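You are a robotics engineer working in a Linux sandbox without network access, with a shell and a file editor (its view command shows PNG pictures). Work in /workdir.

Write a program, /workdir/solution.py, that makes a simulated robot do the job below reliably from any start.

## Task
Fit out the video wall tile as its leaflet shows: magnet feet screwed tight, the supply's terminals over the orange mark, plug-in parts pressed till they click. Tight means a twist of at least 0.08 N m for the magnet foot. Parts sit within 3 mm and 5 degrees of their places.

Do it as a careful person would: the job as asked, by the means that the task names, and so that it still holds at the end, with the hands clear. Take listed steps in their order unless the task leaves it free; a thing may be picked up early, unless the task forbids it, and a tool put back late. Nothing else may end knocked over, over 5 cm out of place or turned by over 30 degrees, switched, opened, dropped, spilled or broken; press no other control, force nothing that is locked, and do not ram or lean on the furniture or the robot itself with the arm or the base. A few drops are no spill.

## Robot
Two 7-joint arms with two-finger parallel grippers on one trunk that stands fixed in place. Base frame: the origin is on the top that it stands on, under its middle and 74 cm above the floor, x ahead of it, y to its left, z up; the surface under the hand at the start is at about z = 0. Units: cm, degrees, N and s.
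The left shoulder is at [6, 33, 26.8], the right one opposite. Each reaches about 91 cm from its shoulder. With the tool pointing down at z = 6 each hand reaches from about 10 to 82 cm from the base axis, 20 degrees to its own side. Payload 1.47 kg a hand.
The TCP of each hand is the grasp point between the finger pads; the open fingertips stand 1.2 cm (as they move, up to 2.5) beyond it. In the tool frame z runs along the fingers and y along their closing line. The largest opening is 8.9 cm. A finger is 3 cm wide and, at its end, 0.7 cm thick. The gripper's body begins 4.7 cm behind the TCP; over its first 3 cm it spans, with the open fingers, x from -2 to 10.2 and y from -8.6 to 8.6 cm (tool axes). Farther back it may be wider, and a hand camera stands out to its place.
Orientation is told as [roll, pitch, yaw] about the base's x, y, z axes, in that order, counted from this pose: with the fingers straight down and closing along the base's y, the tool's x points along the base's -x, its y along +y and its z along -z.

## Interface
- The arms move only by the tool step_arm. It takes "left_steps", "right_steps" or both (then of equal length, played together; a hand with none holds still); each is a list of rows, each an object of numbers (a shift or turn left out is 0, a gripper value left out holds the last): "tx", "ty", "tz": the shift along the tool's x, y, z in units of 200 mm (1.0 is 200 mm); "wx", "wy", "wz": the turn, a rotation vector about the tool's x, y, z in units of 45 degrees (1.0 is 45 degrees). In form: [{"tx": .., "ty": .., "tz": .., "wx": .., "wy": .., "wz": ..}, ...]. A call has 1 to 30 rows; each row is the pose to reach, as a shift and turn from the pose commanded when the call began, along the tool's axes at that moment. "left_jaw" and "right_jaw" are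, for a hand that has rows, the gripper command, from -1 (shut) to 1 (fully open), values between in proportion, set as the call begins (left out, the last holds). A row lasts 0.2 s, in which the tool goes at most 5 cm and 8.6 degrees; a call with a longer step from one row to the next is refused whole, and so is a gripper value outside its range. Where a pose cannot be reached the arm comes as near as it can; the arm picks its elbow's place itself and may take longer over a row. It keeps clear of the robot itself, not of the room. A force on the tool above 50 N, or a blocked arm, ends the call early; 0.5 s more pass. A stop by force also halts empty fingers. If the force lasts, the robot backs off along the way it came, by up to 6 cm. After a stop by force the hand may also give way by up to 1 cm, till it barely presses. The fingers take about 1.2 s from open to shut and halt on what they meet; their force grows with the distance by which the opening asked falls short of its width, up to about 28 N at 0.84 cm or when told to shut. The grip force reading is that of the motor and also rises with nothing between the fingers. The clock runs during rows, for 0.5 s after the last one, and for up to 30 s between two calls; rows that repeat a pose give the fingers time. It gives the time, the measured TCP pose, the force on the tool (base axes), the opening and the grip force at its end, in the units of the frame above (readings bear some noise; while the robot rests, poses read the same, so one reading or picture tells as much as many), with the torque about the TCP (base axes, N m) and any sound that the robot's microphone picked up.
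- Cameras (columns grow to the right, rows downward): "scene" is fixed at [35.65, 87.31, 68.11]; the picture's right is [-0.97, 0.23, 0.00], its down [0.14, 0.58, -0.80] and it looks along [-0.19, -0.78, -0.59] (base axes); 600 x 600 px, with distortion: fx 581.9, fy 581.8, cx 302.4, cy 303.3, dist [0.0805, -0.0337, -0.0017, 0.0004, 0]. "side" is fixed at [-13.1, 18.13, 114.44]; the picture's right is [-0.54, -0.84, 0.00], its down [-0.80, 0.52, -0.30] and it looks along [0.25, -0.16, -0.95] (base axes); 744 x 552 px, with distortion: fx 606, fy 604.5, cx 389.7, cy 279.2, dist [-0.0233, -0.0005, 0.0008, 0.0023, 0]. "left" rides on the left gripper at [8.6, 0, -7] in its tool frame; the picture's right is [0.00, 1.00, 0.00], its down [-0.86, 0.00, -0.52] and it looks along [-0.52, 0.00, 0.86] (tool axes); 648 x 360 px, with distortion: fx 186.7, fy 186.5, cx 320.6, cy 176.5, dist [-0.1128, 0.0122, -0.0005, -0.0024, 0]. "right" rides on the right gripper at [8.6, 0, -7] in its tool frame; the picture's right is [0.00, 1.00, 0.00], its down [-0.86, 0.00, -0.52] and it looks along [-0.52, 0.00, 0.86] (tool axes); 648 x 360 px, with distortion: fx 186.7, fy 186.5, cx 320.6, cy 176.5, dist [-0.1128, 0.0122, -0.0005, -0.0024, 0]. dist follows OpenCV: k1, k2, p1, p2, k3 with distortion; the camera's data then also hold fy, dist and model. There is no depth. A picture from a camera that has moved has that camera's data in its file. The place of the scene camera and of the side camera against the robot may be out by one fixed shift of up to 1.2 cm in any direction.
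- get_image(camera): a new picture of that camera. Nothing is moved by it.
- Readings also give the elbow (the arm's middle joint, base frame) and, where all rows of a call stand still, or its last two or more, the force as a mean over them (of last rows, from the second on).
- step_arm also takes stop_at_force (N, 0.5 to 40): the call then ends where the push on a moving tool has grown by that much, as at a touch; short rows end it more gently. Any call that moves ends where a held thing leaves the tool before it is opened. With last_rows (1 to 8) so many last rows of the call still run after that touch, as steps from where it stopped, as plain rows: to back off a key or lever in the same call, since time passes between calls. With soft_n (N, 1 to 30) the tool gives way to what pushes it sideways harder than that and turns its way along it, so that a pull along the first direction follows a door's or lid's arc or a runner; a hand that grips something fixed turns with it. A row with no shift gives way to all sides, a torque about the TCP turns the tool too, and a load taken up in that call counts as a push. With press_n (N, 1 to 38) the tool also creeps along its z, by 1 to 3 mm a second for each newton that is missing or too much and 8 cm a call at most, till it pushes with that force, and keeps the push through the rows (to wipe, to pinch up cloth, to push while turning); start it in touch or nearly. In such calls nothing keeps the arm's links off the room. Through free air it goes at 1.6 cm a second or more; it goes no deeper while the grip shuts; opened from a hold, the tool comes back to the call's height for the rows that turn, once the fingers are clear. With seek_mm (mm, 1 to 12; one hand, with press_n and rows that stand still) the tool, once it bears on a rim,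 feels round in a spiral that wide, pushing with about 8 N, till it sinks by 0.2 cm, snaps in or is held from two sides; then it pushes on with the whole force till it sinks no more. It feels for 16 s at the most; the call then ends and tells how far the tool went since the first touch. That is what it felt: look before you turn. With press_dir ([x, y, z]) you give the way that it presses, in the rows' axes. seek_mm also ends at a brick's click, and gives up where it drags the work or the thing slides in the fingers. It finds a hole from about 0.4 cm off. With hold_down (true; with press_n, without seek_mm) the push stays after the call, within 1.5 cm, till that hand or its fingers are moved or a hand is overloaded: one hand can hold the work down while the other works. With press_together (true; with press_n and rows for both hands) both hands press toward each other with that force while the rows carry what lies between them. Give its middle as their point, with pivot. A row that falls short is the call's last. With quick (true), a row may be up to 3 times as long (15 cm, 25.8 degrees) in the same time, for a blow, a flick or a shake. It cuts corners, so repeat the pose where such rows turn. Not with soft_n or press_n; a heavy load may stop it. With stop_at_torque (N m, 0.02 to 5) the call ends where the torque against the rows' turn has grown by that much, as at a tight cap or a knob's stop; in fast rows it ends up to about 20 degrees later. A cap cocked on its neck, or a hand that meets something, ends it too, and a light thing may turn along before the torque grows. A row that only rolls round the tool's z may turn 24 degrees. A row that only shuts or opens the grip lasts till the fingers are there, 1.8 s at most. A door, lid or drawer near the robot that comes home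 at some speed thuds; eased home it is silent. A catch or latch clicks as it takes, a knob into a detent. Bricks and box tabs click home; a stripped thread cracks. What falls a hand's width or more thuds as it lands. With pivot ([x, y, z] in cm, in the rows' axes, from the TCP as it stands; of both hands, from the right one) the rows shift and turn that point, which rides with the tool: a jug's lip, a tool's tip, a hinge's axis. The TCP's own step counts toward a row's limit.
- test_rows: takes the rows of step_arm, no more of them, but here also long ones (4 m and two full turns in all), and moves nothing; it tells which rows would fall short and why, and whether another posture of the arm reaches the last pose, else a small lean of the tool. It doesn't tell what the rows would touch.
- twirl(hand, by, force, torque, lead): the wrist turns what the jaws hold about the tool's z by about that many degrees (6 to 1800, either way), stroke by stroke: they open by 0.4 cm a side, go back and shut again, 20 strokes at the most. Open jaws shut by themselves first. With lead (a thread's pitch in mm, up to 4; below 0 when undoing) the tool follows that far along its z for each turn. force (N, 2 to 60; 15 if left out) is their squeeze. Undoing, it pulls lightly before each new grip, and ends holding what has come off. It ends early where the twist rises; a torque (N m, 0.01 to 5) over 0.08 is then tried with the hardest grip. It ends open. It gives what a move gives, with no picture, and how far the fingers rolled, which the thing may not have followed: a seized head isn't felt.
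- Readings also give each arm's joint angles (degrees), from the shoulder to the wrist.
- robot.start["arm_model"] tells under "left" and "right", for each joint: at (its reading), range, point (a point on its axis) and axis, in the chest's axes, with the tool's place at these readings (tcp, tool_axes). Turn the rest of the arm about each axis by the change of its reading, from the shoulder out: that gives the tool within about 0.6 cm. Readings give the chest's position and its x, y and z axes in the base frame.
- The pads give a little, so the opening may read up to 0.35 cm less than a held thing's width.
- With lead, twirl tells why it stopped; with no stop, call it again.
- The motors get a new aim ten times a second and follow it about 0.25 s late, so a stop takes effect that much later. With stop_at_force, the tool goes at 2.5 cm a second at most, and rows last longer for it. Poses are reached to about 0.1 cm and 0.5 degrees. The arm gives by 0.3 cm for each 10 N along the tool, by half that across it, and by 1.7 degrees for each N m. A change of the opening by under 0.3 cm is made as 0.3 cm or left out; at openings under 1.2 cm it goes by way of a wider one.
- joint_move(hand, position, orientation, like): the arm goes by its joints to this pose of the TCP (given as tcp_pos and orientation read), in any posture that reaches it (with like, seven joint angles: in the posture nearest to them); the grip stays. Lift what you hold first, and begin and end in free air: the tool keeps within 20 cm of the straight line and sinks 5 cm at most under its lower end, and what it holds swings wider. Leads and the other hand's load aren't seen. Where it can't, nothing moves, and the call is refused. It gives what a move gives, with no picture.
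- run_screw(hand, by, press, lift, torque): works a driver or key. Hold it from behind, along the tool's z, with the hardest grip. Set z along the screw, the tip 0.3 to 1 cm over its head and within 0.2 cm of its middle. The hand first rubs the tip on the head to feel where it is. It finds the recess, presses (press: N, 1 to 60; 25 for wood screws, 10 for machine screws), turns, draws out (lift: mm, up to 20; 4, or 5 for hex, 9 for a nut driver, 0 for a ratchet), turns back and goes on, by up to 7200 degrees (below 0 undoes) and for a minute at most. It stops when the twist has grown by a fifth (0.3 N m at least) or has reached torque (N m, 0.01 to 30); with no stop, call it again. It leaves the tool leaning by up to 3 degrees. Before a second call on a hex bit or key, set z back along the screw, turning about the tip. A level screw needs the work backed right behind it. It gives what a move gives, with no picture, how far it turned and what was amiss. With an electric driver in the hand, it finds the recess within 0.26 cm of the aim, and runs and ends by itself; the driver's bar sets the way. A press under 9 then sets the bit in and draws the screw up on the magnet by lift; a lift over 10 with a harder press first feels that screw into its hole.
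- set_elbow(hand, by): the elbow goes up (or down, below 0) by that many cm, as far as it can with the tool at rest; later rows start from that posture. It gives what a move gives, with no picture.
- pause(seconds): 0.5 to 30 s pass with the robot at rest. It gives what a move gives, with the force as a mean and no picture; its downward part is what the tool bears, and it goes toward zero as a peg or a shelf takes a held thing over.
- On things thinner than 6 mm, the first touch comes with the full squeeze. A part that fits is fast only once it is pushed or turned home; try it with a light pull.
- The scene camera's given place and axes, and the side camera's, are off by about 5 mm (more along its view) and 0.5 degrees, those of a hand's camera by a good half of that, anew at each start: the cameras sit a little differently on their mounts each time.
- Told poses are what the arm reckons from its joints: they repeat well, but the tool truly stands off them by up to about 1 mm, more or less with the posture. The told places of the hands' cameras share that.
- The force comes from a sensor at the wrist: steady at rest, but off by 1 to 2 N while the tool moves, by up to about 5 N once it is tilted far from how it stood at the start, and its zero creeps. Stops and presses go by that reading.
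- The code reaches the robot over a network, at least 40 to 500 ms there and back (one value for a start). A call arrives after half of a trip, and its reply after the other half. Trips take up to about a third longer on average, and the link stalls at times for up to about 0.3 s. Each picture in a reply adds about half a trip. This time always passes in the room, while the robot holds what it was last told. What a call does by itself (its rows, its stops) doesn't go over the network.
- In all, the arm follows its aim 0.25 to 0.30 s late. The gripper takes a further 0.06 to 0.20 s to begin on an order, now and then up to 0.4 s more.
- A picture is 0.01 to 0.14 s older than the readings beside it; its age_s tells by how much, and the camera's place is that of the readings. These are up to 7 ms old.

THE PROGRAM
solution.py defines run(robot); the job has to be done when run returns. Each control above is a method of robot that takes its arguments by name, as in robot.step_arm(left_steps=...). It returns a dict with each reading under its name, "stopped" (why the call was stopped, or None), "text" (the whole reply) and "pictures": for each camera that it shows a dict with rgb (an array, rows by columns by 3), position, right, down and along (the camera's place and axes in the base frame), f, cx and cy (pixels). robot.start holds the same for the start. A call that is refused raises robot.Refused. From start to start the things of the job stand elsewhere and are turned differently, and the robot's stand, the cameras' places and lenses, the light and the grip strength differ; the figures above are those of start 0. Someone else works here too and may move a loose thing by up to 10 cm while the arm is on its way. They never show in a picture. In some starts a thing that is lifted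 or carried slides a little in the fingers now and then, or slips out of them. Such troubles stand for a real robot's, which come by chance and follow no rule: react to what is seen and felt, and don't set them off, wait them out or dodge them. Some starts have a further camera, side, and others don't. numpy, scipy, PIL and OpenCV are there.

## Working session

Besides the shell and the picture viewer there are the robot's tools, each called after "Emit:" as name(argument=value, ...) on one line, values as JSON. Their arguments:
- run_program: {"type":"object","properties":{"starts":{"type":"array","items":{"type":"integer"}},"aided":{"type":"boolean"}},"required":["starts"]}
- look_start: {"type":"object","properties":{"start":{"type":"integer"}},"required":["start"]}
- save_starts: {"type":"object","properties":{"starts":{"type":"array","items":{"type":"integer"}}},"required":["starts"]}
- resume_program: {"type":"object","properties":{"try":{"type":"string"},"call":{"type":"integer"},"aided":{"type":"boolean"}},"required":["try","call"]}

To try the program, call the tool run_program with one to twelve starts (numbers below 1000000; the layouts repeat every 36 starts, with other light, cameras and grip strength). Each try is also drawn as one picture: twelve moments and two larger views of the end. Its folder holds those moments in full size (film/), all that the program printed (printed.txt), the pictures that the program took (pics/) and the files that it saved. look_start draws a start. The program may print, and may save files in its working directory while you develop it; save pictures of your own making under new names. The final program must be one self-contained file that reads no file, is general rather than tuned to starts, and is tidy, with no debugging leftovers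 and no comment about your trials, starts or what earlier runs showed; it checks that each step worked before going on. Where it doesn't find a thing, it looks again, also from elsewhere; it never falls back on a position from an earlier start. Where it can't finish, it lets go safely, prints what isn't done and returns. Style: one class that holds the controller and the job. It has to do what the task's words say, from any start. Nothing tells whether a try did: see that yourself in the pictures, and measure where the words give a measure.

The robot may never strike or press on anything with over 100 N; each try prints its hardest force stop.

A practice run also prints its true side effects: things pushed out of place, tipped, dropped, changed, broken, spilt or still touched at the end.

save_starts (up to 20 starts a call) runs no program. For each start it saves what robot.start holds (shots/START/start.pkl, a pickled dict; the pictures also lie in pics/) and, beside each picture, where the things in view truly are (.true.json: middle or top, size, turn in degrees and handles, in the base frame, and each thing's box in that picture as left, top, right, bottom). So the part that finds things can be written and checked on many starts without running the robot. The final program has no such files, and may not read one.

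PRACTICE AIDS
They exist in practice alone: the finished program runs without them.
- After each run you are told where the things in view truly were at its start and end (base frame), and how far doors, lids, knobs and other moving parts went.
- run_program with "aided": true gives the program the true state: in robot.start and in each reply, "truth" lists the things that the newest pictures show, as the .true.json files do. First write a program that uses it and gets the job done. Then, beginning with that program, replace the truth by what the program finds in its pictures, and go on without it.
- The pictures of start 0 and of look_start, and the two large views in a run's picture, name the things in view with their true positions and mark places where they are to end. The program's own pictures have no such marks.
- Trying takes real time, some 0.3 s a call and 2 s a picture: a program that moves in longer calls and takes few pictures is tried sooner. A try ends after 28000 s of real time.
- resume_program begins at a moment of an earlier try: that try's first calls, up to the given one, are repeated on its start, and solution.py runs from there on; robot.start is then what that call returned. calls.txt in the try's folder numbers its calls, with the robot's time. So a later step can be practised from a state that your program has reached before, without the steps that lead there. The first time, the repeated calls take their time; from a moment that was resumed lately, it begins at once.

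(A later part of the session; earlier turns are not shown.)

```bash
cd /workdir && cat src/f_motion* src/g_look*
```

```text
    # ------------------------------------------------------------------ kinematics

    def read_arm(self, hand):
        """The arm's joint axes and spheres, turned back to zero joint angles."""
        model = self.state["arm_model"][hand]
        frame = pose(self.state["chest position"], np.array(self.state["chest axes"]).T)
        directions, points = [], []
        for axis, point, angle in zip(model["axis"], model["point"], model["at"]):
            directions.append(frame[:3, :3] @ unit(axis))
            points.append(carry(frame, point))
            frame = frame @ pose(point) @ pose(turn=rot(axis, -angle)) @ pose(-np.array(point))
        tool = frame @ pose(model["tcp"], Rotation.from_matrix(np.array(model["tool_axes"]).T).as_matrix())
        mirror = np.array([1, 1 if hand == "right" else -1, 1])
        balls = np.array([(*(points[0] + centre * mirror), radius, link) for link, first, last, radius in LINKS
                          for centre in np.linspace(first, last, 2 + int(np.linalg.norm(np.subtract(first, last)) / 6))])
        cross = np.array([np.cross(np.eye(3), axis) for axis in directions])
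        return Record(axes=np.array(directions), points=np.array(points), tool=tool, cross=cross,
                      limits=np.array(model["range"]), balls=balls[:, :4], links=balls[:, 4].astype(int))

    def link_frames(self, hand, joints):
        arm = self.arms[hand]
        angles = np.radians(np.atleast_2d(joints))[..., None, None]
        steps = np.zeros(angles.shape[:2] + (4, 4))
        steps[..., :3, :3] = np.eye(3) + np.sin(angles) * arm.cross + (1 - np.cos(angles)) * (arm.cross @ arm.cross)
        steps[..., :3, 3] = arm.points - (steps[..., :3, :3] @ arm.points[..., None])[..., 0]
        steps[..., 3, 3] = 1
        frames = np.tile(np.eye(4), (len(steps), 8, 1, 1))
        for joint in range(7):
            frames[:, joint + 1] = frames[:, joint] @ steps[:, joint]
        return frames

    def forward(self, hand, joints):
        return self.link_frames(hand, joints)[:, 7] @ self.arms[hand].tool

    def inverse(self, hand, goals, joints, swivel=1.0):
        """Joint angles for tool poses, from seeds; also tells which were reached within the joints' ranges."""
        arm = self.arms[hand]
        goals = np.broadcast_to(goals, (len(joints), 4, 4))
        joints, missed = np.array(joints, float), np.ones(len(joints))
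        mobility = np.array([1, 1, swivel, 1, 1, 1, 1])
        busy = np.arange(len(joints))
        for _ in range(30):
            frames = self.link_frames(hand, joints[busy])
            tool = frames[:, 7] @ arm.tool
            turn = goals[busy, :3, :3] @ tool[:, :3, :3].transpose(0, 2, 1)
            error = np.c_[(goals[busy, :3, 3] - tool[:, :3, 3]) / 30, Rotation.from_matrix(turn).as_rotvec()]
            missed[busy] = np.linalg.norm(error, axis=1)
            direction = (frames[:, :7, :3, :3] @ arm.axes[..., None])[..., 0]
            point = (frames[:, :7, :3, :3] @ arm.points[..., None])[..., 0] + frames[:, :7, :3, 3]
            lever = np.cross(direction, tool[:, None, :3, 3] - point) / 30
            jacobian = np.concatenate([lever, direction], 2) * mobility[:, None]
            error *= np.minimum(1, 0.6 / np.maximum(missed[busy], 1e-9))[:, None]
            square = jacobian.transpose(0, 2, 1) @ jacobian + 0.002 * np.eye(6)
            joints[busy] += np.degrees((jacobian @ np.linalg.solve(square, error[..., None]))[..., 0]) * mobility
            joints[busy, :6] = np.clip(joints[busy, :6], arm.limits[:6, 0] + 4, arm.limits[:6, 1] - 4)
            busy = busy[missed[busy] > 1e-3]
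            if not len(busy):
                break
        joints[:, 6] = (joints[:, 6] + 180) % 360 - 180
        return joints, (missed < 3e-3) & (np.abs(joints[:, 6]) < arm.limits[6, 1] - 12)

    def postures(self, hand, goals, flips=FLIPS):
        """Elbow-up joint angles for tool poses, and which are in reach. Near the arm's own foot the wrist flips over."""
        arm, goals = self.arms[hand], np.reshape(goals, (-1, 4, 4))
        sense = np.sign(arm.axes[0, 2])

        def solve(seeds, targets):
            rolled = self.forward(hand, seeds)[:, :3, :3].transpose(0, 2, 1) @ targets[:, :3, :3]
            seeds[:, 6] = sense * heading((rolled[:, 0, 0] + rolled[:, 1, 1], rolled[:, 1, 0] - rolled[:, 0, 1]))
            found, reached = self.inverse(hand, targets, seeds, 0.12)
            return found, np.where(reached, self.strain(found), np.inf)

        wrist = goals[:, :3, 3] - 24.7 * goals[:, :3, 2] - arm.points[0]
        bearing, reach, still = sense * heading(wrist.T), np.hypot(wrist[:, 0], wrist[:, 1]), np.zeros(len(goals))
        joints, strain = solve(np.c_[bearing, np.interp(reach, (20, 70), (-45, 50)), still,
                                     np.interp(reach, (20, 70), (165, 60)), still, still + 65, still], goals)
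        for flip in flips:
            near = np.flatnonzero((reach < 26) & (strain > 2))
            if len(near):
                seeds = np.tile(flip, (len(near), 1))
                seeds[:, 0] += bearing[near]
                flipped, other = solve(seeds, goals[near])
                better = other < strain[near]
                joints[near[better]], strain[near[better]] = flipped[better], other[better]
        return joints, np.isfinite(strain)

    def home_postures(self, hand):
        """Where an arm waits: high and out to its own side, or turned to the back to leave all the room."""
        arm = self.arms[hand]
        homes = self.postures(hand, [pose(arm.points[0] + (reach, 0, 12), rot("z", 180) @ DOWN) for reach in (34, 42)])[0]
        homes[:, 0] = np.sign(arm.axes[0, 2] * arm.points[0, 1]) * np.array([60, 157])
        return homes

    def strain(self, joints):
        """How awkward postures are: near a joint's end, stretched out, or with a straight or flipped wrist."""
        joints = np.abs(np.atleast_2d(joints))
        return (np.maximum(joints[:, 6] - 125, 0) / 35 + np.maximum(joints[:, 3] - 160, 0) / 10
                + np.maximum(55 - joints[:, 3], 0) / 20 + np.maximum(30 - joints[:, 5], 0) / 15
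                + joints[:, 2] / 90 + np.clip(joints[:, 4] - 90, 0, 40) / 40 + np.maximum(joints[:, 4] - 150, 0) / 15)

    def failures_near(self, hand, joints):
        """For each posture, how often a step has failed in one like it."""
        return sum(np.abs(joints - failed).max(-1) < 9 for failed in self.failed[hand])

    # ------------------------------------------------------------------ clearance

    def hand_spheres(self, hand, width=None):
        """Spheres in the tool frame of the gripper at an opening, or else of it as it is and of what it holds."""
        balls = [finger_spheres(self.width(hand) if width is None else width), HAND_BODY + (0, 0, 0, 0.4)]
        part = self.held[hand] if width is None else None
        if part is not None:
            own = part.kind.balls
            balls.append(np.c_[carry(part.in_hand, own[:, :3]), own[:, 3]])
        return np.vstack(balls)

    def arm_spheres(self, hand, joints, width=None):
        """Centres, radii and link numbers of all spheres of an arm; the hand counts as link 7."""
        arm, own = self.arms[hand], self.hand_spheres(hand, width)
        points = np.vstack([arm.balls[:, :3], carry(arm.tool, own[:, :3])])
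        links = np.r_[arm.links, [7] * len(own)]
        frames = self.link_frames(hand, joints)[:, links]
        centres = (frames[..., :3, :3] @ points[..., None])[..., 0] + frames[..., :3, 3]
        return centres, np.r_[arm.balls[:, 3], own[:, 3]], links

    def arm_clearance(self, hand, joints, other, width=None):
        """Gap between an arm and the other one."""
        centres, radii, links = self.arm_spheres(hand, joints, width)
        far, far_radii, far_links = self.arm_spheres(OTHER[hand], other)
        return sphere_gaps(centres[:, links >= 2], radii[links >= 2], far, far_radii + BERTH * (far_links <= 2))

    def robot_clearance(self, hand, joints, width=None, other=None):
        """Gap between an arm and itself and the other arm (at its present or at given joint angles)."""
        centres, radii, links = self.arm_spheres(hand, joints, width)
        outer, inner = links >= 5, links <= 2
        return np.minimum(
            self.arm_clearance(hand, joints, self.joints(OTHER[hand]) if other is None else other, width),
            sphere_gaps(centres[:, outer], radii[outer], centres[:, inner], radii[inner] + BERTH * (links[inner] == 0)))

    def best_clearance(self, hand, joints, width):
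        """Gap between an arm and itself and the other arm once that has made way."""
        return self.robot_clearance(hand, joints, width, self.homes[OTHER[hand]][1])

    def room_clearance(self, hand, joints, blocks, width=None):
        """Gap between an arm and some blocks and the trunk."""
        centres, radii, links = self.arm_spheres(hand, joints, width)
        moving = links >= 3
        return np.minimum((box_distances(centres[:, moving], blocks) - (radii + (links < 7))[moving]).min(axis=1),
                          sphere_gaps(centres[:, links >= 2], radii[links >= 2], TRUNK[:, :3], TRUNK[:, 3]))

    def clearance(self, hand, joints, blocks, width=None, other=None):
        return np.minimum(self.room_clearance(hand, joints, blocks, width),
                          self.robot_clearance(hand, joints, width, other))

    def room(self):
        """The wall behind the leaflet, the leaflet and the neighbour's work."""
        if self.tile is None:
            return [block(np.eye(4), (42, -200, 0), (200, 200, 27)), block(np.eye(4), (62, -200, 0), (200, 200, 200))]
        return [block(self.tile, (36.3, -200, 0), (200, 200, 200)),
                block(self.leaflet @ LEAFLET_LEAN, (-0.2, -21.2, 0), (0.6, 21.2, 30.8)),
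                block(self.leaflet, (10, -17, 0), (20, 17, 17)), block(self.tile, (-10.9, 45.8, 0), (0, 57, 1.2)),
                block(self.tile, (-8, 49.5, 0), (8.5, 57, 3.5)), block(self.tile, (-25, 57.5, 0), (40, 200, 13)),
                block(self.tile, (14, 57.5, 0), (40, 200, 27))]

    def obstacles(self, table=3.0, tile=5.5):
        """What a travelling arm keeps away from, with the table and the tile taken to be so high."""
        blocks = self.room() + [block(np.eye(4), (-200, -200, -50), (200, 200, table))]
        return blocks + ([] if self.tile is None else [block(self.tile, (-13.8, -13.8, 0), (13.8, 13.8, tile))])

    # ------------------------------------------------------------------ moving

    def joints(self, hand):
        return np.array(self.state[hand + "_joint angles"], float)

    def tool(self, hand):
        turn = Rotation.from_euler("xyz", self.state[hand + "_orientation"], degrees=True).as_matrix()
        return pose(self.state[hand + "_tcp_pos"], turn @ DOWN)

    def width(self, hand):
        return float(self.state[hand + "_width"])

    def force(self, hand):
        return np.array(self.state[hand + "_wrist_force"], float)

    def call(self, name, **arguments):
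        self.state = getattr(self.robot, name)(**arguments)
        self.sounds += str(self.state.get("heard", ""))
        for hand, part in self.held.items():
            if part and (self.width(hand) < max(0.6 * part.width - 0.1, part.asked + 0.1)
                         or f"({hand} hand): the held thing left" in (self.state["stopped"] or "")):
                self.held[hand], self.slipped_at = None, self.tool(hand)[:3, 3]
                self.upset.append(part.kind.name)
                # It may still dangle from the fingertips, and must not be carried off.
                self.set_jaws(hand, part.width + PLAY[2])
                raise Setback("it slipped out of the fingers")
        return self.state

    def rows(self, hand, goal, speed, turn_speed=7.5):
        """Rows of a straight move from the measured pose; speeds are per row."""
        step = inv(self.tool(hand)) @ goal
        shift, turn = step[:3, 3], Rotation.from_matrix(step[:3, :3]).as_rotvec(degrees=True)
        count = int(np.clip(np.ceil(max(np.linalg.norm(shift) / speed, np.linalg.norm(turn) / turn_speed)), 1, 28))
        values = np.r_[shift / 20, turn / 45]
        return [dict(zip(("tx", "ty", "tz", "wx", "wy", "wz"), map(float, values * row / count)))
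                for row in range(1, count + 1)]

    def glide(self, hand, goal, speed=3.0, opening=None, **options):
        """A straight move; tells whether the tool arrived."""
        options[hand + "_steps"] = self.rows(hand, goal, speed)
        if opening is not None:
            options[hand + "_jaw"] = float(np.clip(2 * opening / OPEN - 1, -1, 1))
        stopped = self.call("step_arm", **options)["stopped"]
        distance, angle = gap(self.tool(hand), goal)
        return not stopped and distance < 0.3 and angle < 2

    def can_glide(self, hand, *goals):
        steps = [self.rows(hand, goal, np.inf, np.inf)[-1] for goal in goals]
        return "fall short" not in self.robot.test_rows(**{hand + "_steps": steps})["text"]

    def set_jaws(self, hand, opening):
        self.call("step_arm", **{hand + "_steps": [{}], hand + "_jaw": float(np.clip(2 * opening / OPEN - 1, -1, 1))})

    def route(self, hand, start, goal, spread):
        """Postures to pass through on straight lines in joint space, or None."""
        blocks = self.obstacles()
        ends = self.clearance(hand, np.array([start, goal]), blocks)

        def clear(first, second):
            line = np.linspace(first, second, 3 + int(np.abs((second - first) * (1, 1, .5, .7, .4, .4, .2)).max() / 2.5))
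            line = line[1:-1]
            tools = self.forward(hand, np.vstack([line, start, goal]))
            away = [np.linalg.norm(tools[:-2, :3, 3] - end[:3, 3], axis=1) for end in tools[-2:]]
            need = np.minimum.reduce([np.full(len(line), 2.2), ends[0] - 0.5 + 0.15 * away[0],
                                      ends[1] - 0.5 + 0.15 * away[1]])
            return (all((self.clearance(hand, line[first_row::4], blocks) >= need[first_row::4]).all()
                        for first_row in range(min(4, len(line)))) and (tools[:-2, 2, 2] < 0.3).all())

        if not self.held[hand] and clear(start, goal):
            return [goal]
        seeds = np.linspace(start, goal, 5)
        straight = self.forward(hand, seeds)
        straight[:, :3, 3] = np.linspace(straight[0, :3, 3], straight[-1, :3, 3], 5)
        lifted, reached = self.inverse(hand, np.vstack([pose((0, 0, up)) @ straight for up in (2, 6, 14)]), np.vstack([seeds] * 3))
        share = self.random.uniform(-0.15, 1.15, (300 * spread, 1))
        extra = start + share * (goal - start) + self.random.normal(size=(len(share), 7)) * (22, 18, 6, 18, 12, 16, 50) * spread
        limits = self.arms[hand].limits
        nodes = np.vstack([lifted[reached], self.homes[hand], np.clip(extra, limits[:, 0] + 12, limits[:, 1] - 8)])
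        nodes = nodes[self.clearance(hand, nodes, blocks) > 2.2][:60 * spread]
        nodes = np.vstack([start, goal, nodes])
        length = np.linalg.norm((nodes[:, None] - nodes) * (1, 1, 1, 1, .6, .6, .3), axis=2) + 25
        if self.held[hand]:
            heights = self.forward(hand, (nodes[:, None] + nodes).reshape(-1, 7) / 2)[:, 2, 3].reshape(length.shape)
            length += 15 * np.maximum(np.maximum(heights, heights.diagonal()) - 16, 0)
        checked = set()
        for _ in range(400 * spread):
            cost, before = csgraph.dijkstra(length, indices=0, return_predecessors=True)
            if cost[1] > 1e4:
                break
            path = [1]
            while path[-1]:
                path.append(before[path[-1]])
            for leg in zip(path[1:], path):
                if leg not in checked and not clear(*nodes[list(leg)]):
                    length[leg] = length[leg[::-1]] = 1e5
                    break
                checked.add(leg)
            else:
                return list(nodes[path[-2::-1]])
        return None

    def low_road(self, hand, path):
        """A path brought down to just over what lies below, so that a part that slips does not fall far."""
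        line = path[:1]
        for node in path[1:]:
            length = max(gap(*self.forward(hand, [line[-1], node]))[0] / 6, np.abs(node - line[-1]).max() / 45)
            line += list(np.linspace(line[-1], node, 5 + 4 * int(length))[1:])
        tools, sinking = self.forward(hand, line), np.abs(np.array(line)[:, 5]) > 20
        outlines = [carry(thing.place, thing.body.corners) for thing in self.holders + self.fitted + self.loose]
        blocks = self.obstacles(0, 2.3) + [block(pose((0, 0, -1.1)), points.min(0), points.max(0)) for points in outlines]
        while sinking.any():
            joints, reached = self.inverse(hand, pose((0, 0, -0.5)) @ tools[sinking], np.array(line)[sinking])
            sinking[sinking] = reached & (self.clearance(hand, joints, blocks) > 2)
            tools[sinking, 2, 3] -= 0.5
        tools[:, 2, 3] = ndimage.maximum_filter(tools[:, 2, 3], 9)
        joints, reached = self.inverse(hand, tools, line)
        safe = self.clearance(hand, joints, blocks) > np.minimum(self.clearance(hand, line, blocks), 2) - 0.5
        for road in [list(joints[::4])] * int((reached & safe).all()) + [path[:-1]]:
            leaning = [self.joints(hand)]
            for node in road:
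                leaning.append(self.lean(hand, self.forward(hand, node)[0], node, leaning[-1])[1])
            for nodes in (leaning + path[-1:], leaning[:1] + road + path[-1:]):
                legs = np.linspace(nodes[:-1], nodes[1:], 7, axis=1)
                gaps = self.clearance(hand, legs.reshape(-1, 7), blocks).reshape(legs.shape[:2])
                if (gaps.min(1) > np.minimum(gaps[:, ::6].min(1), 2) - 0.8).all():
                    self.note("road", len(road), nodes[1] is not road[0], len(path))
                    return nodes[1:]
        self.note("road plain")
        return path

    def lean(self, hand, tool, joints, last):
        """A foot is carried aslant, so that it topples if it slips and does not come down on its stud.

        Gives the pose and the posture for that in place of some others, with room to spare and near a last posture.
        """
        part = self.held[hand]
        place = tool @ part.in_hand
        if part.kind.joint != "screwed" or place[2, 2] < 0.96:
            return tool, joints
        turns = [Rotation.from_rotvec(np.cross(place[:3, 2], rot("z", yaw) @ rot("y", 18) @ Z)).as_matrix()
                 for yaw in range(0, 360, 45)]
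        tools = np.array([tool] + [pose(place[:3, 3], turn @ place[:3, :3]) @ inv(part.in_hand) for turn in turns])
        options, reached = self.inverse(hand, tools, [joints] * len(tools))
        higher = self.inverse(hand, tools @ HOVER, options)[0]
        room = np.minimum(self.clearance(hand, options, self.surroundings(place[:3, 3], part)),
                          np.minimum(self.robot_clearance(hand, higher) - 2, 2.5))
        cost = np.abs(options - last).max(1) / 15 - room + self.strain(options) + 6 * (np.arange(len(tools)) == 0)
        best = np.where(reached & (room >= min(room[0], 0.5)), cost, np.inf).argmin()
        return (tools[best], options[best]) if best else (tool, joints)

    def hop(self, hand, first, second, goal=None):
        """Goes by the joints, in halves where the tool would swing wide.

        A short stretch that the robot refuses is tried as a straight move.
        """
        line, span = self.forward(hand, np.linspace(first, second, 9)), np.abs(second - first).max()
        places, halfway, goal = line[:, :3, 3], (first + second) / 2, line[-1] if goal is None else goal
        swing = np.linalg.norm(places - np.linspace(places[0], places[-1], 9), axis=1).max()
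        if swing < 12 and places[:, 2].min() > places[[0, -1], 2].min() - 3:
            try:
                self.call("joint_move", hand=hand, position=goal[:3, 3].tolist(), orientation=orientation(goal),
                          like=second.tolist())
            except self.robot.Refused:
                self.note("refused", hand, goal[:3, 3], first, span)
                if span >= 20:
                    return self.hop(hand, first, halfway) and self.hop(hand, halfway, second, goal)
                if not self.can_glide(hand, goal):
                    return False
                self.glide(hand, goal, 2)
            return not self.state["stopped"] and gap(self.tool(hand), goal)[0] < 1
        return self.hop(hand, first, halfway) and self.hop(hand, halfway, second, goal)

    def travel(self, hand, joints, goal=None):
        """Takes an arm to a posture through free air; tells whether it got there."""
        start = self.joints(hand)
        if self.held[hand] and self.tool(hand)[2, 2] < -0.65:
            start = self.inverse(hand, self.tool(hand) @ LOW_HOVER, [start])[0][0]
        path = self.route(hand, start, joints, 1) or self.route(hand, start, joints, 2)
        if path and self.held[hand]:
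            path = self.low_road(hand, [start] + path)
        if path and all(self.hop(hand, self.joints(hand), node, goal if node is path[-1] else None) for node in path):
            return True
        self.note("no travel", hand, bool(path), joints)
        self.failed[hand].append(joints)
        return False

    def waits_at(self, hand):
        """The home posture that an arm is in, if any."""
        return [home for home in self.homes[hand] if np.abs(self.joints(hand) - home).max() < 14]

    def send_home(self, hand, home):
        return np.abs(self.joints(hand) - home).max() < 14 or self.travel(hand, home)

    def go(self, hand, joints, goal=None, home=None):
        """Travels once the other arm has made way; if that one is shut in, this one makes way first."""
        other = OTHER[hand]
        lower = self.inverse(hand, self.forward(hand, joints) @ inv(HOVER), [joints])[0]
        homes = self.waits_at(other) + list(self.homes[other]) if home is None else [home]
        home = max(homes, key=lambda home: min(self.arm_clearance(hand, np.vstack([joints, lower]), home).min(), 5))
        return ((self.send_home(other, home) or self.send_home(hand, self.homes[hand][0]) and self.send_home(other, home))
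                and self.travel(hand, joints, goal))


    # ------------------------------------------------------------------ looking

    def read_camera(self, hand):
        picture = self.robot.get_image(camera=hand)["pictures"][hand]
        optics = dict(focal=np.array([picture["f"], picture["fy"]]), centre=np.array([picture["cx"], picture["cy"]]),
                      lens=picture["dist"], size=np.array(picture["rgb"].shape[1::-1]))
        return Record(optics=optics, mount=MOUNT, gain=np.ones(3), frames=[], table=[])

    def viewpoint(self, hand, joints, other, tool=None):
        """A hand camera's place and what hides things from it, with the arms in the given postures."""
        tool, width = (self.forward(hand, joints)[0], OPEN) if tool is None else (tool, self.width(hand))
        own, own_radii, links = self.arm_spheres(hand, joints, OPEN)
        far, far_radii, far_links = self.arm_spheres(OTHER[hand], other, OPEN)
        beyond_fingers = (far_links < 7) | (far_radii > 2.2)
        balls = np.vstack([np.c_[own[0], own_radii][links < 6], np.c_[far[0], far_radii][beyond_fingers], TRUNK])
        screens = [(gripper_shape(width), tool),
                   (gripper_shape(self.width(OTHER[hand])), self.forward(OTHER[hand], other)[0])]
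        if self.leaflet is not None:
            screens.append((LEAFLET, self.leaflet @ LEAFLET_LEAN))
        return Record(hand=hand, joints=joints, other=other, tool=tool, camera=tool @ self.cameras[hand].mount, screens=screens,
                      balls=balls, **self.cameras[hand].optics)

    def take_picture(self, hand):
        self.call("pause", seconds=0.5)
        return self.robot.get_image(camera=hand)["pictures"][hand]["rgb"]

    def see(self, hand):
        rgb = cv2.GaussianBlur(np.float32(self.take_picture(hand)), (0, 0), 0.5)
        if self.width(hand) > OPEN - 0.05 and len(self.cameras[hand].frames) < 8:
            self.calibrate(hand, rgb)
        view = self.viewpoint(hand, self.joints(hand), self.joints(OTHER[hand]), self.tool(hand))
        view.rgb, view.tones = rgb, self.develop(hand, rgb)
        return view

    def see_again(self, old):
        """A picture with both arms as they stood for an earlier one, which is developed anew to match it; or None."""
        if not self.go(old.hand, old.joints, old.tool, old.other):
            return None
        self.set_jaws(old.hand, OPEN)
        view = self.see(old.hand)
        old.camera, old.tones = old.tool @ self.cameras[old.hand].mount, self.develop(old.hand, old.rgb)
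        return view

    def develop(self, hand, rgb):
        """A picture's tones, exposed so that the table has its usual brightness."""
        rgb = rgb * np.float32(self.cameras[hand].gain)
        some = rgb[10:290:4, 80:570:4].reshape(-1, 3)
        table = some[is_table(tone(some))]
        return tone(rgb * (sum(PALETTE["table"]) / np.percentile(table.sum(1), 60) if len(table) > 400 else 1))

    def calibrate(self, hand, rgb):
        """Takes a camera's colour balance from the table and its seat on the hand from the open fingers."""
        camera = self.cameras[hand]
        camera.frames.append(rgb)
        middle = rgb[20:190:3, 150:500:3].reshape(-1, 3)
        camera.table += list(middle[is_table(tone(middle))])
        if len(camera.table) > 200:
            camera.gain = PALETTE["table"] / np.median(camera.table, axis=0)
        view = self.viewpoint(hand, self.joints(hand), self.joints(OTHER[hand]), np.eye(4))
        view.camera, view.screens, view.balls = MOUNT, [], np.zeros((0, 4))
        view.tones = tone(np.mean(camera.frames, axis=0) * camera.gain)
        pads, support = align(OPEN_PADS, np.eye(4), [view], (0.3, 0.3, 0.3, 0, 0, 0),
                              reaches=(12, 8, 5, 3, 2, 1.5))
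        if support > 0.7:
            camera.mount = inv(pads) @ MOUNT

    def calibrate_both(self):
        """Lets a camera that has hardly been used look at the table, so that it is calibrated before it guides a grasp."""
        for hand, camera in self.cameras.items():
            views = []
            for side in (1, 0.6, 1.2, 0.8, 0.4):
                if len(camera.frames) < 2 or camera.mount is MOUNT:
                    views += filter(None, [self.look_at((32, side * self.arms[hand].points[0, 1], 0), 30, [hand], views)])

    def look_at(self, point, distance, hands=HANDS, unlike=()):
        """A picture of a point from as steeply above as can be; with unlike, from another side than those views."""
        point, options = np.array(point, float), []
        back = pose(-carry(MOUNT, distance * unit((0, -0.36, 1))))
        tools = np.array([pose(point, rot("z", yaw) @ rot("x", roll) @ rot("y", -lean) @ DOWN) @ back
                          for yaw in range(0, 360, 30)
                          for lean, roll in ((-8, 0), (10, 0), (28, 0), (-28, 0), (0, 25), (0, -25))])
        sights = unit((tools @ MOUNT)[:, :3, 3] - point)
        slant = np.degrees(np.arccos(sights[:, 2])) / 15
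        for view in unlike:
            apart = np.degrees(np.arccos(np.clip(sights @ unit(view.camera[:3, 3] - point), -1, 1)))
            slant += np.maximum(35 - apart, 0) / 5
        for hand in hands:
            joints, reached = self.postures(hand, tools)
            room = np.minimum(self.room_clearance(hand, joints, self.obstacles(), OPEN),
                              self.best_clearance(hand, joints, OPEN))
            cost = slant + self.strain(joints) + np.abs(joints - self.joints(hand)).max(1) / 150
            cost += 4 * self.failures_near(hand, joints) + np.maximum(3 - room, 0)
            cost += (not self.waits_at(OTHER[hand])) + (self.arm_clearance(hand, joints, self.homes[OTHER[hand]][0]) < 6)
            options += [(cost[index], hand, joints[index]) for index in np.flatnonzero(reached & (room > 1.5))]
        around = point + [(0, 0, 0), (1.5, 0, 0), (-1.5, 0, 0), (0, 1.5, 0), (0, -1.5, 0)]
        for _, hand, joints in sorted(options, key=lambda option: option[0])[:25]:
            if visible(self.viewpoint(hand, joints, self.homes[OTHER[hand]][1]), around).all() and self.go(hand, joints):
                if self.width(hand) < OPEN - 0.05:
                    self.set_jaws(hand, OPEN)
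                return self.see(hand)
        return None
```

```bash
cd /workdir && cat src/h_find* src/i_plan*
```

```text
    # ------------------------------------------------------------------ finding things

    def find_tile(self):
        """Finds the tile from high up, then measures it and the leaflet from near."""
        for spot in ((32, -15), (32, -40), (32, 10), (32, -65), (32, 35), (50, -15), (15, -15)):
            view = self.look_at((*spot, 0), 44)
            for find in search(scan(view, [], spot, 90), TILE_REST, 0.45)[:2] if view else []:
                near = self.look_at(carry(find.place, (-4, 0, 2)), 30) or view
                place, support = align(TILE, find.place, [near], (1, 1, 0, 0, 0, 6), reaches=(8, 6, 4, 3, 2, 1.5))
                if support > 0.45:
                    face, support = align(LEAFLET, place @ pose((15.9, 0, 0)) @ LEAFLET_LEAN, [near, view],
                                          (1.5, 1.5, 0, 0, 0, 2), reaches=(12, 8, 5, 3, 2))
                    self.tile, self.leaflet = place, face @ inv(LEAFLET_LEAN)
                    return
        raise Setback("the tile is not to be found")

    def fixed_things(self):
        return [Record(body=TILE, place=self.tile), Record(body=FIXTURE, place=self.tile),
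                Record(body=LEAFLET_STAND, place=self.leaflet)] + self.fitted

    def ground_things(self):
        return self.fixed_things() + self.holders

    def on_bench(self, points):
        """Which points lie over this job's part of the table."""
        local = carry(inv(self.tile), points)
        posts = np.min([np.linalg.norm((points - arm.points[0])[:, :2], axis=1) for arm in self.arms.values()], axis=0)
        return ((points[:, 0] > -4.8) & (local[:, 0] < 36) & (local[:, 1] > -56) & (local[:, 1] < 52)
                & (np.abs(local[:, :2]).max(1) > 12.5) & (posts > 6.5))

    def on_bench_or_tile(self, points):
        return self.on_bench(points) | (np.abs(carry(inv(self.tile), points)[..., :2]).max(-1) < 16)

    def rests_of(self, *kinds):
        return [rest for made in kinds for rest in made.rests + made.fallen * (made.name in self.upset)]

    def detect(self, looks, size, rests, known, least, within=None):
        """The things in squares of some views. What explains most of a picture is believed first."""
        finds, believed = [], []
        for view, centre in looks:
            patch = scan(view, known, centre, size, within or self.on_bench)
            finds += [find for rest in rests for find in search(patch, rest, min(least, 0.42))]
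        for find in sorted(finds, key=lambda find: -find.gain):
            ray = middle(find) + np.outer(np.arange(-2, 3, 0.4), unit(find.view.camera[:3, 3] - middle(find)))
            if (box_distances(ray, blocks_of(believed)).min() > 0.3 and box_distances(middle(find), self.room()) > 0.2
                    and all(np.linalg.norm(middle(find) - middle(thing)) > 1.5 for thing in believed)):
                find.place = align(find.body, find.place, [find.view], (0.4, 0.4, 0, 0, 0, 8), reaches=(3, 2, 1.5))[0]
                find.like = likeness(find.view, find.body, find.place, known)
                if find.like > least:
                    believed.append(find)
        return believed

    def detect_parts(self, looks, size, sought=None):
        """The parts in some views. For one that has fallen, the tile is searched too and less likeness will do."""
        known = self.ground_things()
        finds = self.detect(looks, size, self.rests_of(*filter(self.free_seats, PARTS)), known, 0.56)
        if sought and sought.name in self.upset:
            others = known + [find for find in finds if find.kind is not sought]
            faint = self.detect(looks, size, self.rests_of(sought), others, 0.33, self.on_bench_or_tile)
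            finds += [find for find in faint if box_distances(middle(find), blocks_of(finds)) > 1
                      and box_distances(middle(find), blocks_of(self.fitted)) > 0]
            for find in self.in_seats(sought):
                find.like = max(likeness(view, find.body, find.place, known) for view, _ in looks)
                finds += [find] if find.like > 0.45 else []
        return self.discount(finds)

    def in_seats(self, made):
        """Parts of a kind as they would stand loose in the mouths of its free sockets."""
        return [Record(kind=made, rest=made.rests[0], body=made.body, like=1.9, traced=True, seat=seat,
                       place=pose((0, 0, 0.6 * made.rim)) @ self.tile @ seat) for seat in self.free_seats(made)]

    def others(self, part):
        """The loose parts beside one: of each kind the likeliest finds, as many as are still to be fitted."""
        finds = [thing for thing in sorted(self.loose, key=lambda thing: -thing.like) if thing is not part and thing.like > 0.5]
        return [thing for made in PARTS for thing in
                [thing for thing in finds if thing.kind is made][:max(len(self.free_seats(made)) - (part.kind is made), 0)]]

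    def discount(self, finds):
        """Lowers the belief in finds where a closer look has shown nothing before."""
        for find, (made, point) in itertools.product(finds, self.phantoms):
            find.like *= 0.8 if find.kind is made and np.linalg.norm((middle(find) - point)[:2]) < 1.5 else 1
        return sorted(finds, key=lambda find: -find.like)

    def find_holders(self, looks):
        """Takes the best match for each holder; one found earlier stays unless the new match is nearly as good."""
        known = self.fixed_things()
        finds = [find for view, centre in looks for patch in [scan(view, known, centre, 44, self.on_bench)]
                 for rest in self.rests_of(*HOLDERS) for find in search(patch, rest, 0.6)]
        for find in finds:
            find.place, support = align(find.body, find.place, [find.view], (1, 1, 0, 0, 0, 8), reaches=(8, 5, 3, 2, 1.5))
            find.like = support + likeness(find.view, find.body, find.place, known)
        ranked = sorted(self.holders + finds, key=lambda find: find.like - 0.2 * any(find is old for old in self.holders))
        self.holders = list({holder.kind.name: holder for holder in ranked if holder.like > 1.2}.values())

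    def survey(self, spots, sought=None):
        """Looks at spots given in the tile's frame and notes all that lies about."""
        points = [carry(self.tile, (*spot, 0)) for spot in spots]
        looks = [(view, point) for point in points for view in [self.look_at(point, 30)] if view]
        self.find_holders(looks)
        self.loose, self.album = self.detect_parts(looks, 44, sought), self.album or looks

    def trace(self, made, near):
        """Takes pictures of the first survey again: what has turned up since may be a part that has got lost."""
        added, finds = self.fitted + [thing for thing in self.loose if thing.kind is not made and thing.like > 1], []
        for old, point in sorted(self.album, key=lambda look: np.linalg.norm(look[1] - near)):
            view = self.see_again(old)
            if view:
                patch = since(old, scan(view, self.ground_things() + added, point, 44, self.on_bench_or_tile), added)
                fresh = [find for rest in self.rests_of(made) for find in search(patch, rest, 0.2)]
                for find in fresh:
                    find.like, find.traced = find.score * (1 + unit(view.camera[:3, 3] - middle(find))[2]), True
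                finds += self.discount(fresh)
            if max((find.like for find in finds), default=0) > 1.4:
                break
        traced = []
        for find in sorted(finds, key=lambda find: -find.like):
            if len(traced) < 2 and box_distances(middle(find), blocks_of(traced)) > 1.5:
                traced.append(find)
        self.note("traced", *[(*middle(find).round(1), find.like) for find in traced])
        self.loose = traced + [thing for thing in self.loose
                               if thing.kind is not made or box_distances(middle(thing), blocks_of(traced)) > 1]

    def examine(self, thing):
        """Finds a part anew in near views, and how it rests. One that was traced is sure to be near its spot."""
        first = self.look_at(middle(thing), 19) or self.look_at(middle(thing), 27) or self.look_at(middle(thing), 38)
        if first is None:
            thing.like -= 0.3
            raise Setback("no camera gets a view of it")
        traced, finds = getattr(thing, "traced", False), self.detect_parts([(first, middle(thing))], 30, thing.kind)
        finds = [find for find in finds if np.linalg.norm((middle(find) - middle(thing))[:2]) < 13]
        thing.like = likeness(first, thing.body, thing.place, self.ground_things()) - 0.15
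        part = min([thing] + [find for find in finds if find.kind is thing.kind],
                   key=lambda find: np.linalg.norm((middle(find) - middle(thing))[:2]) - (4 if traced else 30) * find.like)
        finds = [part] + [find for find in finds if box_distances(middle(find), blocks_of([part])) > 0.3]
        self.loose = [find for find in finds if find is not part] + [
            old for old in self.loose if old is not thing and box_distances(middle(old), blocks_of(finds)) > 0.7]
        views = [first]
        for _ in range(2):
            view = self.look_at(middle(part), 17, [first.hand], views) or self.look_at(middle(part), 20, unlike=views)
            views += [view] if view else []
            fit = self.measure(part, views)
            if fit.score > 1.35 and not fit.tilted or fit.score < 0.7:
                break
        if fit.score < 1.05 - 0.2 * traced - 0.01 * self.setbacks:
            self.phantoms.append((part.kind, middle(part)))
            raise Setback("it is not where it was thought to be")
        part.rest, part.body, part.place, part.tilted = fit.rest, fit.rest.body, fit.place, fit.tilted
        part.like, part.traced = 0.8 - 0.02 * self.setbacks, traced
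        self.loose = [part] + [thing for thing in self.loose
                               if box_distances(carry(thing.place, thing.body.core), blocks_of([part])).min() > 0]
        return part

    def measure(self, part, views):
        """Tries each way that a part may rest against some views; gives the one that fits best."""
        known, solid = self.ground_things() + self.others(part), blocks_of(self.fixed_things()[:2] + self.holders)
        solid += self.room()

        def tried(rest, place, freedom, tilted=False):
            place, support = align(rest.body, place, views, freedom, place[:3, :3] if tilted else np.eye(3),
                                   (7, 5, 3, 2, 1.5) if tilted else (5, 3, 2, 1.5))
            looks = np.mean([likeness(view, rest.body, place, known) for view in views])
            points = carry(place, rest.body.points)
            on_table = abs(points[:, 2].min()) < 0.05
            borne = points[:, 2].min() > -0.3 and box_distances(points - (0, 0, 0.45), blocks_of(known)).min() < 0
            core = carry(place, rest.body.core)
            buried = box_distances(core, solid).min() < -0.05
            impossible = box_distances(core, blocks_of(self.fitted)).min() < -0.05 or box_distances(core.mean(0), solid) < -0.1
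            return Record(rest=rest, place=place, tilted=tilted,
                          score=support + looks - 0.06 * tilted - 0.3 * (not (borne or on_table and not tilted))
                          - 0.4 * buried - impossible)

        sight = views[0].camera[:3, 3] - middle(part)
        lowest = carry(part.place, part.body.corners)[:, 2].min()
        places = [pose(sight * (height - lowest) / sight[2]) @ part.place for height in np.arange(0, lowest + 3, 0.3)]
        likeliest = max(places, key=lambda place: likeness(views[-1], part.body, place, known))
        trials = [tried(rest, place @ inv(part.rest.pose) @ flat(0, 0, 0, yaw) @ rest.pose,
                        (0.4, 0.4, rise, 0, 0, 12 if rest.period else 0))
                  for place, rise in ((places[0], 0), (likeliest, 0.3)) for rest in self.rests_of(part.kind)
                  for yaw in range(0, rest.period or 1, 90 if rest is part.rest or part.rest.period else 30)]
        best = max(trials, key=lambda trial: trial.score)
        trials += [tried(best.rest, best.place @ pose(shift * X), (0.4, 0.4, 0.1, 0, 0, 5))
                   for shift in (-1.6, -0.8, 0.8, 1.6) if part.body.radius > 3.5]
        trials.sort(key=lambda trial: -trial.score)
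        leans = [np.eye(3)] + [rot(axis, angle) for axis in "xy" for angle in (-35, -17, 17, 35)]
        freedom = (0.4, 0.4, 0.4, 10, 10, 0 if len(part.kind.turns) > 2 else 10)
        for level in trials[:1 if trials[0].score > 1.45 else 3]:
            centre = pose(carry(level.place, level.rest.body.middle), (level.place @ inv(level.rest.pose))[:3, :3])
            for lean in leans[:1 if trials[0].score > 1.45 else None]:
                place = centre @ pose(turn=lean) @ inv(centre) @ level.place
                sunk = min(carry(place, level.rest.body.corners)[:, 2].min(), 0)
                trial = tried(level.rest, pose(-sight * sunk / sight[2]) @ place, freedom, True)
                trials += [trial] if gap(trial.place, level.place)[1] > 4 else []
        best = max(trials, key=lambda trial: trial.score)
        self.note("measured", [best.rest is r for r in self.rests_of(part.kind)].index(True), carry(best.place, best.rest.body.middle), np.sort([t.score for t in trials])[::-1][:3], "TILTED" * best.tilted, np.degrees(np.arccos(best.place[2, 2].clip(-1, 1))))
        return best

    # ------------------------------------------------------------------ planning

    def surroundings(self, point, part):
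        """The blocks that a hand at work on a part near a point has to keep off."""
        things = self.ground_things() + self.others(part)
        return self.room() + [item for item in blocks_of(things) if box_distances(point, [item]) < 16]

    def hand_gaps(self, tools, openings, blocks):
        """Gaps between the empty hand, at some poses and openings, and some blocks or the table."""
        gaps = np.zeros(len(tools))
        for opening in set(openings):
            balls, chosen = self.hand_spheres(None, opening), openings == opening
            centres = balls[:, :3] @ tools[chosen, :3, :3].transpose(0, 2, 1) + tools[chosen, None, :3, 3]
            room = np.minimum(box_distances(centres, blocks), centres[..., 2] + 0.7) - balls[:, 3]
            gaps[chosen] = np.where((centres[..., 2] - balls[:, 3]).min(1) > 0, room.min(1), -1)
        return gaps

    def approaches(self, part, place, choices, hands=HANDS, besides=(), turns=None):
        """The ways to come down on a part at a place with some grasps, the best first. besides: things yet to come."""
        pairs = [(grasp, turn @ grasp.pose) for grasp in choices for turn in turns or part.kind.turns]
        pairs = [pair for pair in pairs if (place @ pair[1])[2, 2] < -0.65]
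        if not pairs:
            return []
        tools, widths = place @ np.array([pair[1] for pair in pairs]), np.array([pair[0].width for pair in pairs])
        blocks, ways = self.surroundings(place[:3, 3], part) + blocks_of(besides), []
        tall = [item for item in self.room() if box_distances(place[:3, 3], [item]) < 20]
        shut = self.hand_gaps(tools, widths, blocks)
        worth = np.array([np.minimum.reduce(
            [shut, np.full(len(tools), 0.3 * play), self.hand_gaps(tools, widths + play, blocks)]
            + [self.hand_gaps(tools @ pose((0, 0, -up)), widths + play, tall) for up in (2, 4, 6) if tall]) for play in PLAY])
        free = np.flatnonzero(worth.max(0) > -0.02)
        missed = sum((np.linalg.norm(tools[free, :3, 3] - tool[:3, 3], axis=1) < 0.6)
                     & (np.abs(tools[free, :3, 1] @ tool[:3, 1]) > 0.95) for tool in self.misses)
        screwing = part.kind.joint == "screwed" and any(gap(place, self.tile @ seat)[0] < 1 for seat in part.kind.seats)
        for hand in hands if len(free) else ():
            low, reached = self.postures(hand, tools[free], LOW_FLIPS if screwing else FLIPS)
            high, also = self.inverse(hand, tools[free] @ HOVER, low)
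            own, room = np.min([(self.best_clearance(hand, joints, 4), self.room_clearance(hand, joints, self.room(), 4))
                                for joints in (low, high)], axis=0)
            cost = (np.maximum(self.strain(low), self.strain(high)) + np.maximum(2.5 - room, 0) + 6 * (room < 0.3)
                    + (1 + 0.3 * self.setbacks) * np.maximum(2 - own, 0) ** 2
                    + 6 * (0.45 - worth[:, free].max(0)) + np.degrees(np.arccos(-tools[free, 2, 2].clip(-1, 1))) / 15
                    + 4 * self.failures_near(hand, high) + 3 * missed)
            if screwing:
                # The wrist needs room to turn on, and has less where it is flipped over.
                cost += np.maximum(np.sign(self.arms[hand].axes[6, 2]) * low[:, 6], 0) / 80 + 4 * (np.abs(low[:, 4]) > 90)
            for row in np.flatnonzero(reached & also & (room > -0.2) & (own > -0.6) & (np.abs(high - low).max(1) < 35)):
                grasp, turned = pairs[free[row]]
                ways.append(Record(hand=hand, grasp=grasp, pose=turned, joints=high[row], cost=cost[row] + grasp.cost,
                                   opening=grasp.width + PLAY[worth[:, free[row]].argmax()]))
        return sorted(ways, key=lambda way: way.cost)

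    def plan(self, part, aside=False):
        """How to take a part up, and how it is then fitted or where it is laid down first; or None."""
        def meant_to(*uses):
            return [grasp for grasp in part.kind.grasps if grasp.use in uses]

        def straight(place):
            plans = [Record(way=way, fit=fit, relay=None, cost=way.cost + fit.cost)
                     for way in self.approaches(part, place, meant_to("fit", "give"))[:60] for fit in fits
                     if (fit.grasp is way.grasp and fit.hand == way.hand
                         or way.grasp.use == "give" and fit.hand != way.hand and not fit.grasp.cost)]
            return min(plans, key=lambda plan: plan.cost, default=Record(cost=np.inf))

        fits = list({(id(seat), way.hand, id(way.grasp)): way for seat in self.free_seats(part.kind) for way in
                     self.approaches(part, self.tile @ seat, meant_to("fit"))[::-1]}.values())
        best, least = straight(part.place), min((fit.cost for fit in fits), default=0)
        best.cost += np.inf if aside else 8 * part.tilted
        takes = self.approaches(part, part.place, meant_to("move", "give")) if best.cost > least + 4 else []
        # A foot topples when it is stood on the table, so it goes to its socket however it is held.
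        topples = part.kind.joint == "screwed" and part.rest is not part.kind.rests[1] and part.rest.pose[2, 2] > 0
        for way in list({(way.hand, id(way.grasp)): way for way in takes[::-1]}.values())[::-1][:8] if topples else ():
            for seat in self.free_seats(part.kind):
                for fit in self.approaches(part, self.tile @ seat, [way.grasp], [way.hand])[:1]:
                    if way.cost + fit.cost + 2 < best.cost:
                        best = Record(way=way, fit=fit, relay=None, cost=way.cost + fit.cost + 2)
        for place in self.free_places(part) if takes and not (topples and np.isfinite(best.cost)) else ():
            later = straight(place).cost
            puts = self.approaches(part, place, meant_to("move", "give")) if later < least + 3 else []
            for put in puts:
                way = next((way for way in takes if way.hand == put.hand and way.grasp is put.grasp), None)
                if way and way.cost + put.cost + later + 2 < best.cost:
                    best = Record(way=way, relay=place, cost=way.cost + put.cost + later + 2)
            if best.cost < takes[0].cost + least + 4:
                break
        return best if np.isfinite(best.cost) else None

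    def free_places(self, part):
        """Poses on the open table where a part may be laid down as it rests now, the handiest first."""
        points = np.array([(x, y, 0.0) for x in range(6, 62, 2) for y in range(-60, 50, 2)])
        turns = [flat(0, 0, 0, yaw) @ part.rest.pose for yaw in range(0, part.rest.period or 1, 45)]
        points = points[self.on_bench(points) & (carry(inv(self.tile), points)[:, 1] < 38)]
        outlines = points[:, None, None] + np.array([carry(turn, part.kind.balls[:, :3]) for turn in turns]) * (1, 1, 0)
        things = self.ground_things() + self.others(part)
        reaches = np.array([np.linalg.norm(outlines - arm.points[0] * (1, 1, 0), axis=-1) for arm in self.arms.values()])
        room = np.minimum.reduce([box_distances(outlines + (0, 0, 0.3), self.room() + blocks_of(things)), reaches.min(0) - 10,
                                  np.linalg.norm(outlines, axis=-1) - 7]).min(-1) - part.kind.balls[0, 3]
        cost = np.where(room > 1, np.abs(reaches.mean(-1) - 42).sum(0) / 10 - np.minimum(room, 5), np.inf)
        for _ in range(8):
            best = cost.min(1).argmin()
            for turn in np.argsort(cost[best]):
                if np.isfinite(cost[best, turn]):
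                    yield pose(points[best]) @ turns[turn]
            cost[np.linalg.norm(points - points[best], axis=1) < 8] = np.inf

    def shoves(self, part):
        """Ways to move a part with the shut fingertips to where it has more room: from behind, or dragged by its top."""
        centre, outline = middle(part), carry(part.place, part.body.points)
        lowest, blocks = outline[:, 2].min(), self.surroundings(centre, part)
        floor = next((level for level in (0, 2.4) if abs(lowest - level) < 0.35), lowest)
        outline[:, 2] += floor - lowest
        walls = [(to_box, half) for to_box, half in blocks if inv(to_box)[2, 3] + np.abs(to_box[:3, 2]) @ half > floor + 0.3]
        posts = np.array([arm.points[0] for arm in self.arms.values()] + [np.zeros(3)])[:, :2]
        column, lengths = centre + np.outer(np.arange(2, 14, 2), Z), np.arange(9)

        def room(shift):
            """The gap round the part, and how open it lies to a hand from above."""
            around = box_distances(outline + shift, walls).min()
            return around, min(around, box_distances(column + shift, walls).min() - 3,
                               np.linalg.norm((outline + shift)[:, None, :2] - posts, axis=-1).min() - 7.5, 4)

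        options = []
        for yaw in range(0, 360, 30):
            place = flat(*centre[:2], floor, yaw)
            shifts = np.outer(lengths, place[:3, 0])
            around, gains = np.array([room(shift) for shift in shifts]).T
            possible = (lengths > 0) & (np.minimum.accumulate(around) > min(around[0], 0) - 0.15)
            possible &= (floor > 2) | self.on_bench(centre + shifts + 4 * place[:3, 0])
            gains = np.where(possible, gains - gains[0] + 0.3 * np.minimum(lengths, 3) - 0.04 * lengths, -np.inf)
            own = carry(inv(place), outline)
            crest = own[own[:, 2] > own[:, 2].max() - 0.1].mean(0)
            tips = [tip for turn in PRODS for tip in prods(turn, own[:, 0].min(), crest)]
            ways = self.approaches(part, place, tips, turns=[np.eye(4)]) if gains.max() > -0.5 else []
            if ways:
                paths = np.array([pose(shift) @ place @ way.pose for way in ways for shift in shifts])
                gaps = self.hand_gaps(paths, np.zeros(len(paths)), blocks).reshape(len(ways), -1)
                worth = np.where(np.minimum.accumulate(gaps, axis=1) > -0.03, gains, -np.inf)
                options += [Record(way=way, place=place, shift=shifts[row.argmax()], cost=way.cost - 4 * row.max())
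                            for way, row in zip(ways, worth) if row.max() > -0.5]
        return sorted(options, key=lambda option: option.cost)

    def meeting(self, giver, fit):
        """Postures in which one hand holds its part out and the other can take it as it is to be fitted."""
        part, taker = self.held[giver], OTHER[giver]
        takes = [part.in_hand @ turn @ fit.grasp.pose for turn in part.kind.turns]
        across = min(abs(take[1, 1]) for take in takes) + 0.05
        takes = [take for take in takes if abs(take[1, 1]) < across]
        toward = 90 if giver == "right" else -90
        turns = [rot("z", toward + yaw) @ rot("y", -lean) @ DOWN @ rot("z", spin)
                 for yaw in range(-60, 61, 20) for lean in (30, 45, 60, 75, 90) for spin in range(0, 360, 90)]
        points = np.array(list(itertools.product((18, 24, 30, 38, 46), range(-24, 25, 8), (9, 12, 15))))
        over_tile = np.clip(17 - np.abs(carry(inv(self.tile), points)[:, :2]).max(1), 0, 4) / 3
        extras = over_tile + np.abs(points[:, 1]) / 40 + points[:, 2] / 4
        pairs = [(pose(point, turn) @ pose(-part.in_hand[:3, 3]), take, extra) for turn in turns for take in takes
                 if (turn @ take[:3, 2])[2] < 0.1 for point, extra in zip(points, extras)]
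        pairs = [pairs[index] for index in self.random.permutation(len(pairs))[:1500]]
        gives, takes, cost = (np.array(values) for values in zip(*pairs))
        giving, reached = self.postures(giver, gives)
        taking, also = self.postures(taker, gives @ takes @ STAND_OFF[0])
        closed, near = self.inverse(taker, gives @ takes, taking)
        kept = np.flatnonzero(reached & also & near & (np.abs(closed - taking).max(1) < 25))
        width, blocks = fit.grasp.width + PLAY[0], self.obstacles()
        room = np.minimum.reduce([self.room_clearance(giver, giving[kept], blocks),
                                  self.clearance(taker, taking[kept], blocks, width, giving[kept]),
                                  self.robot_clearance(giver, giving[kept], None, taking[kept]),
                                  self.room_clearance(taker, closed[kept], blocks, width)])
        cost = (cost[kept] + self.strain(giving[kept]) + self.strain(taking[kept]) + self.strain(closed[kept])
                + np.maximum(3 - room, 0) + np.where(room > 1, 0, np.inf))
        return [Record(give=gives[kept[row]], take=takes[kept[row]], giving=giving[kept[row]], taking=taking[kept[row]],
                       cost=cost[row]) for row in np.argsort(cost)[:6] if np.isfinite(cost[row])]
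```

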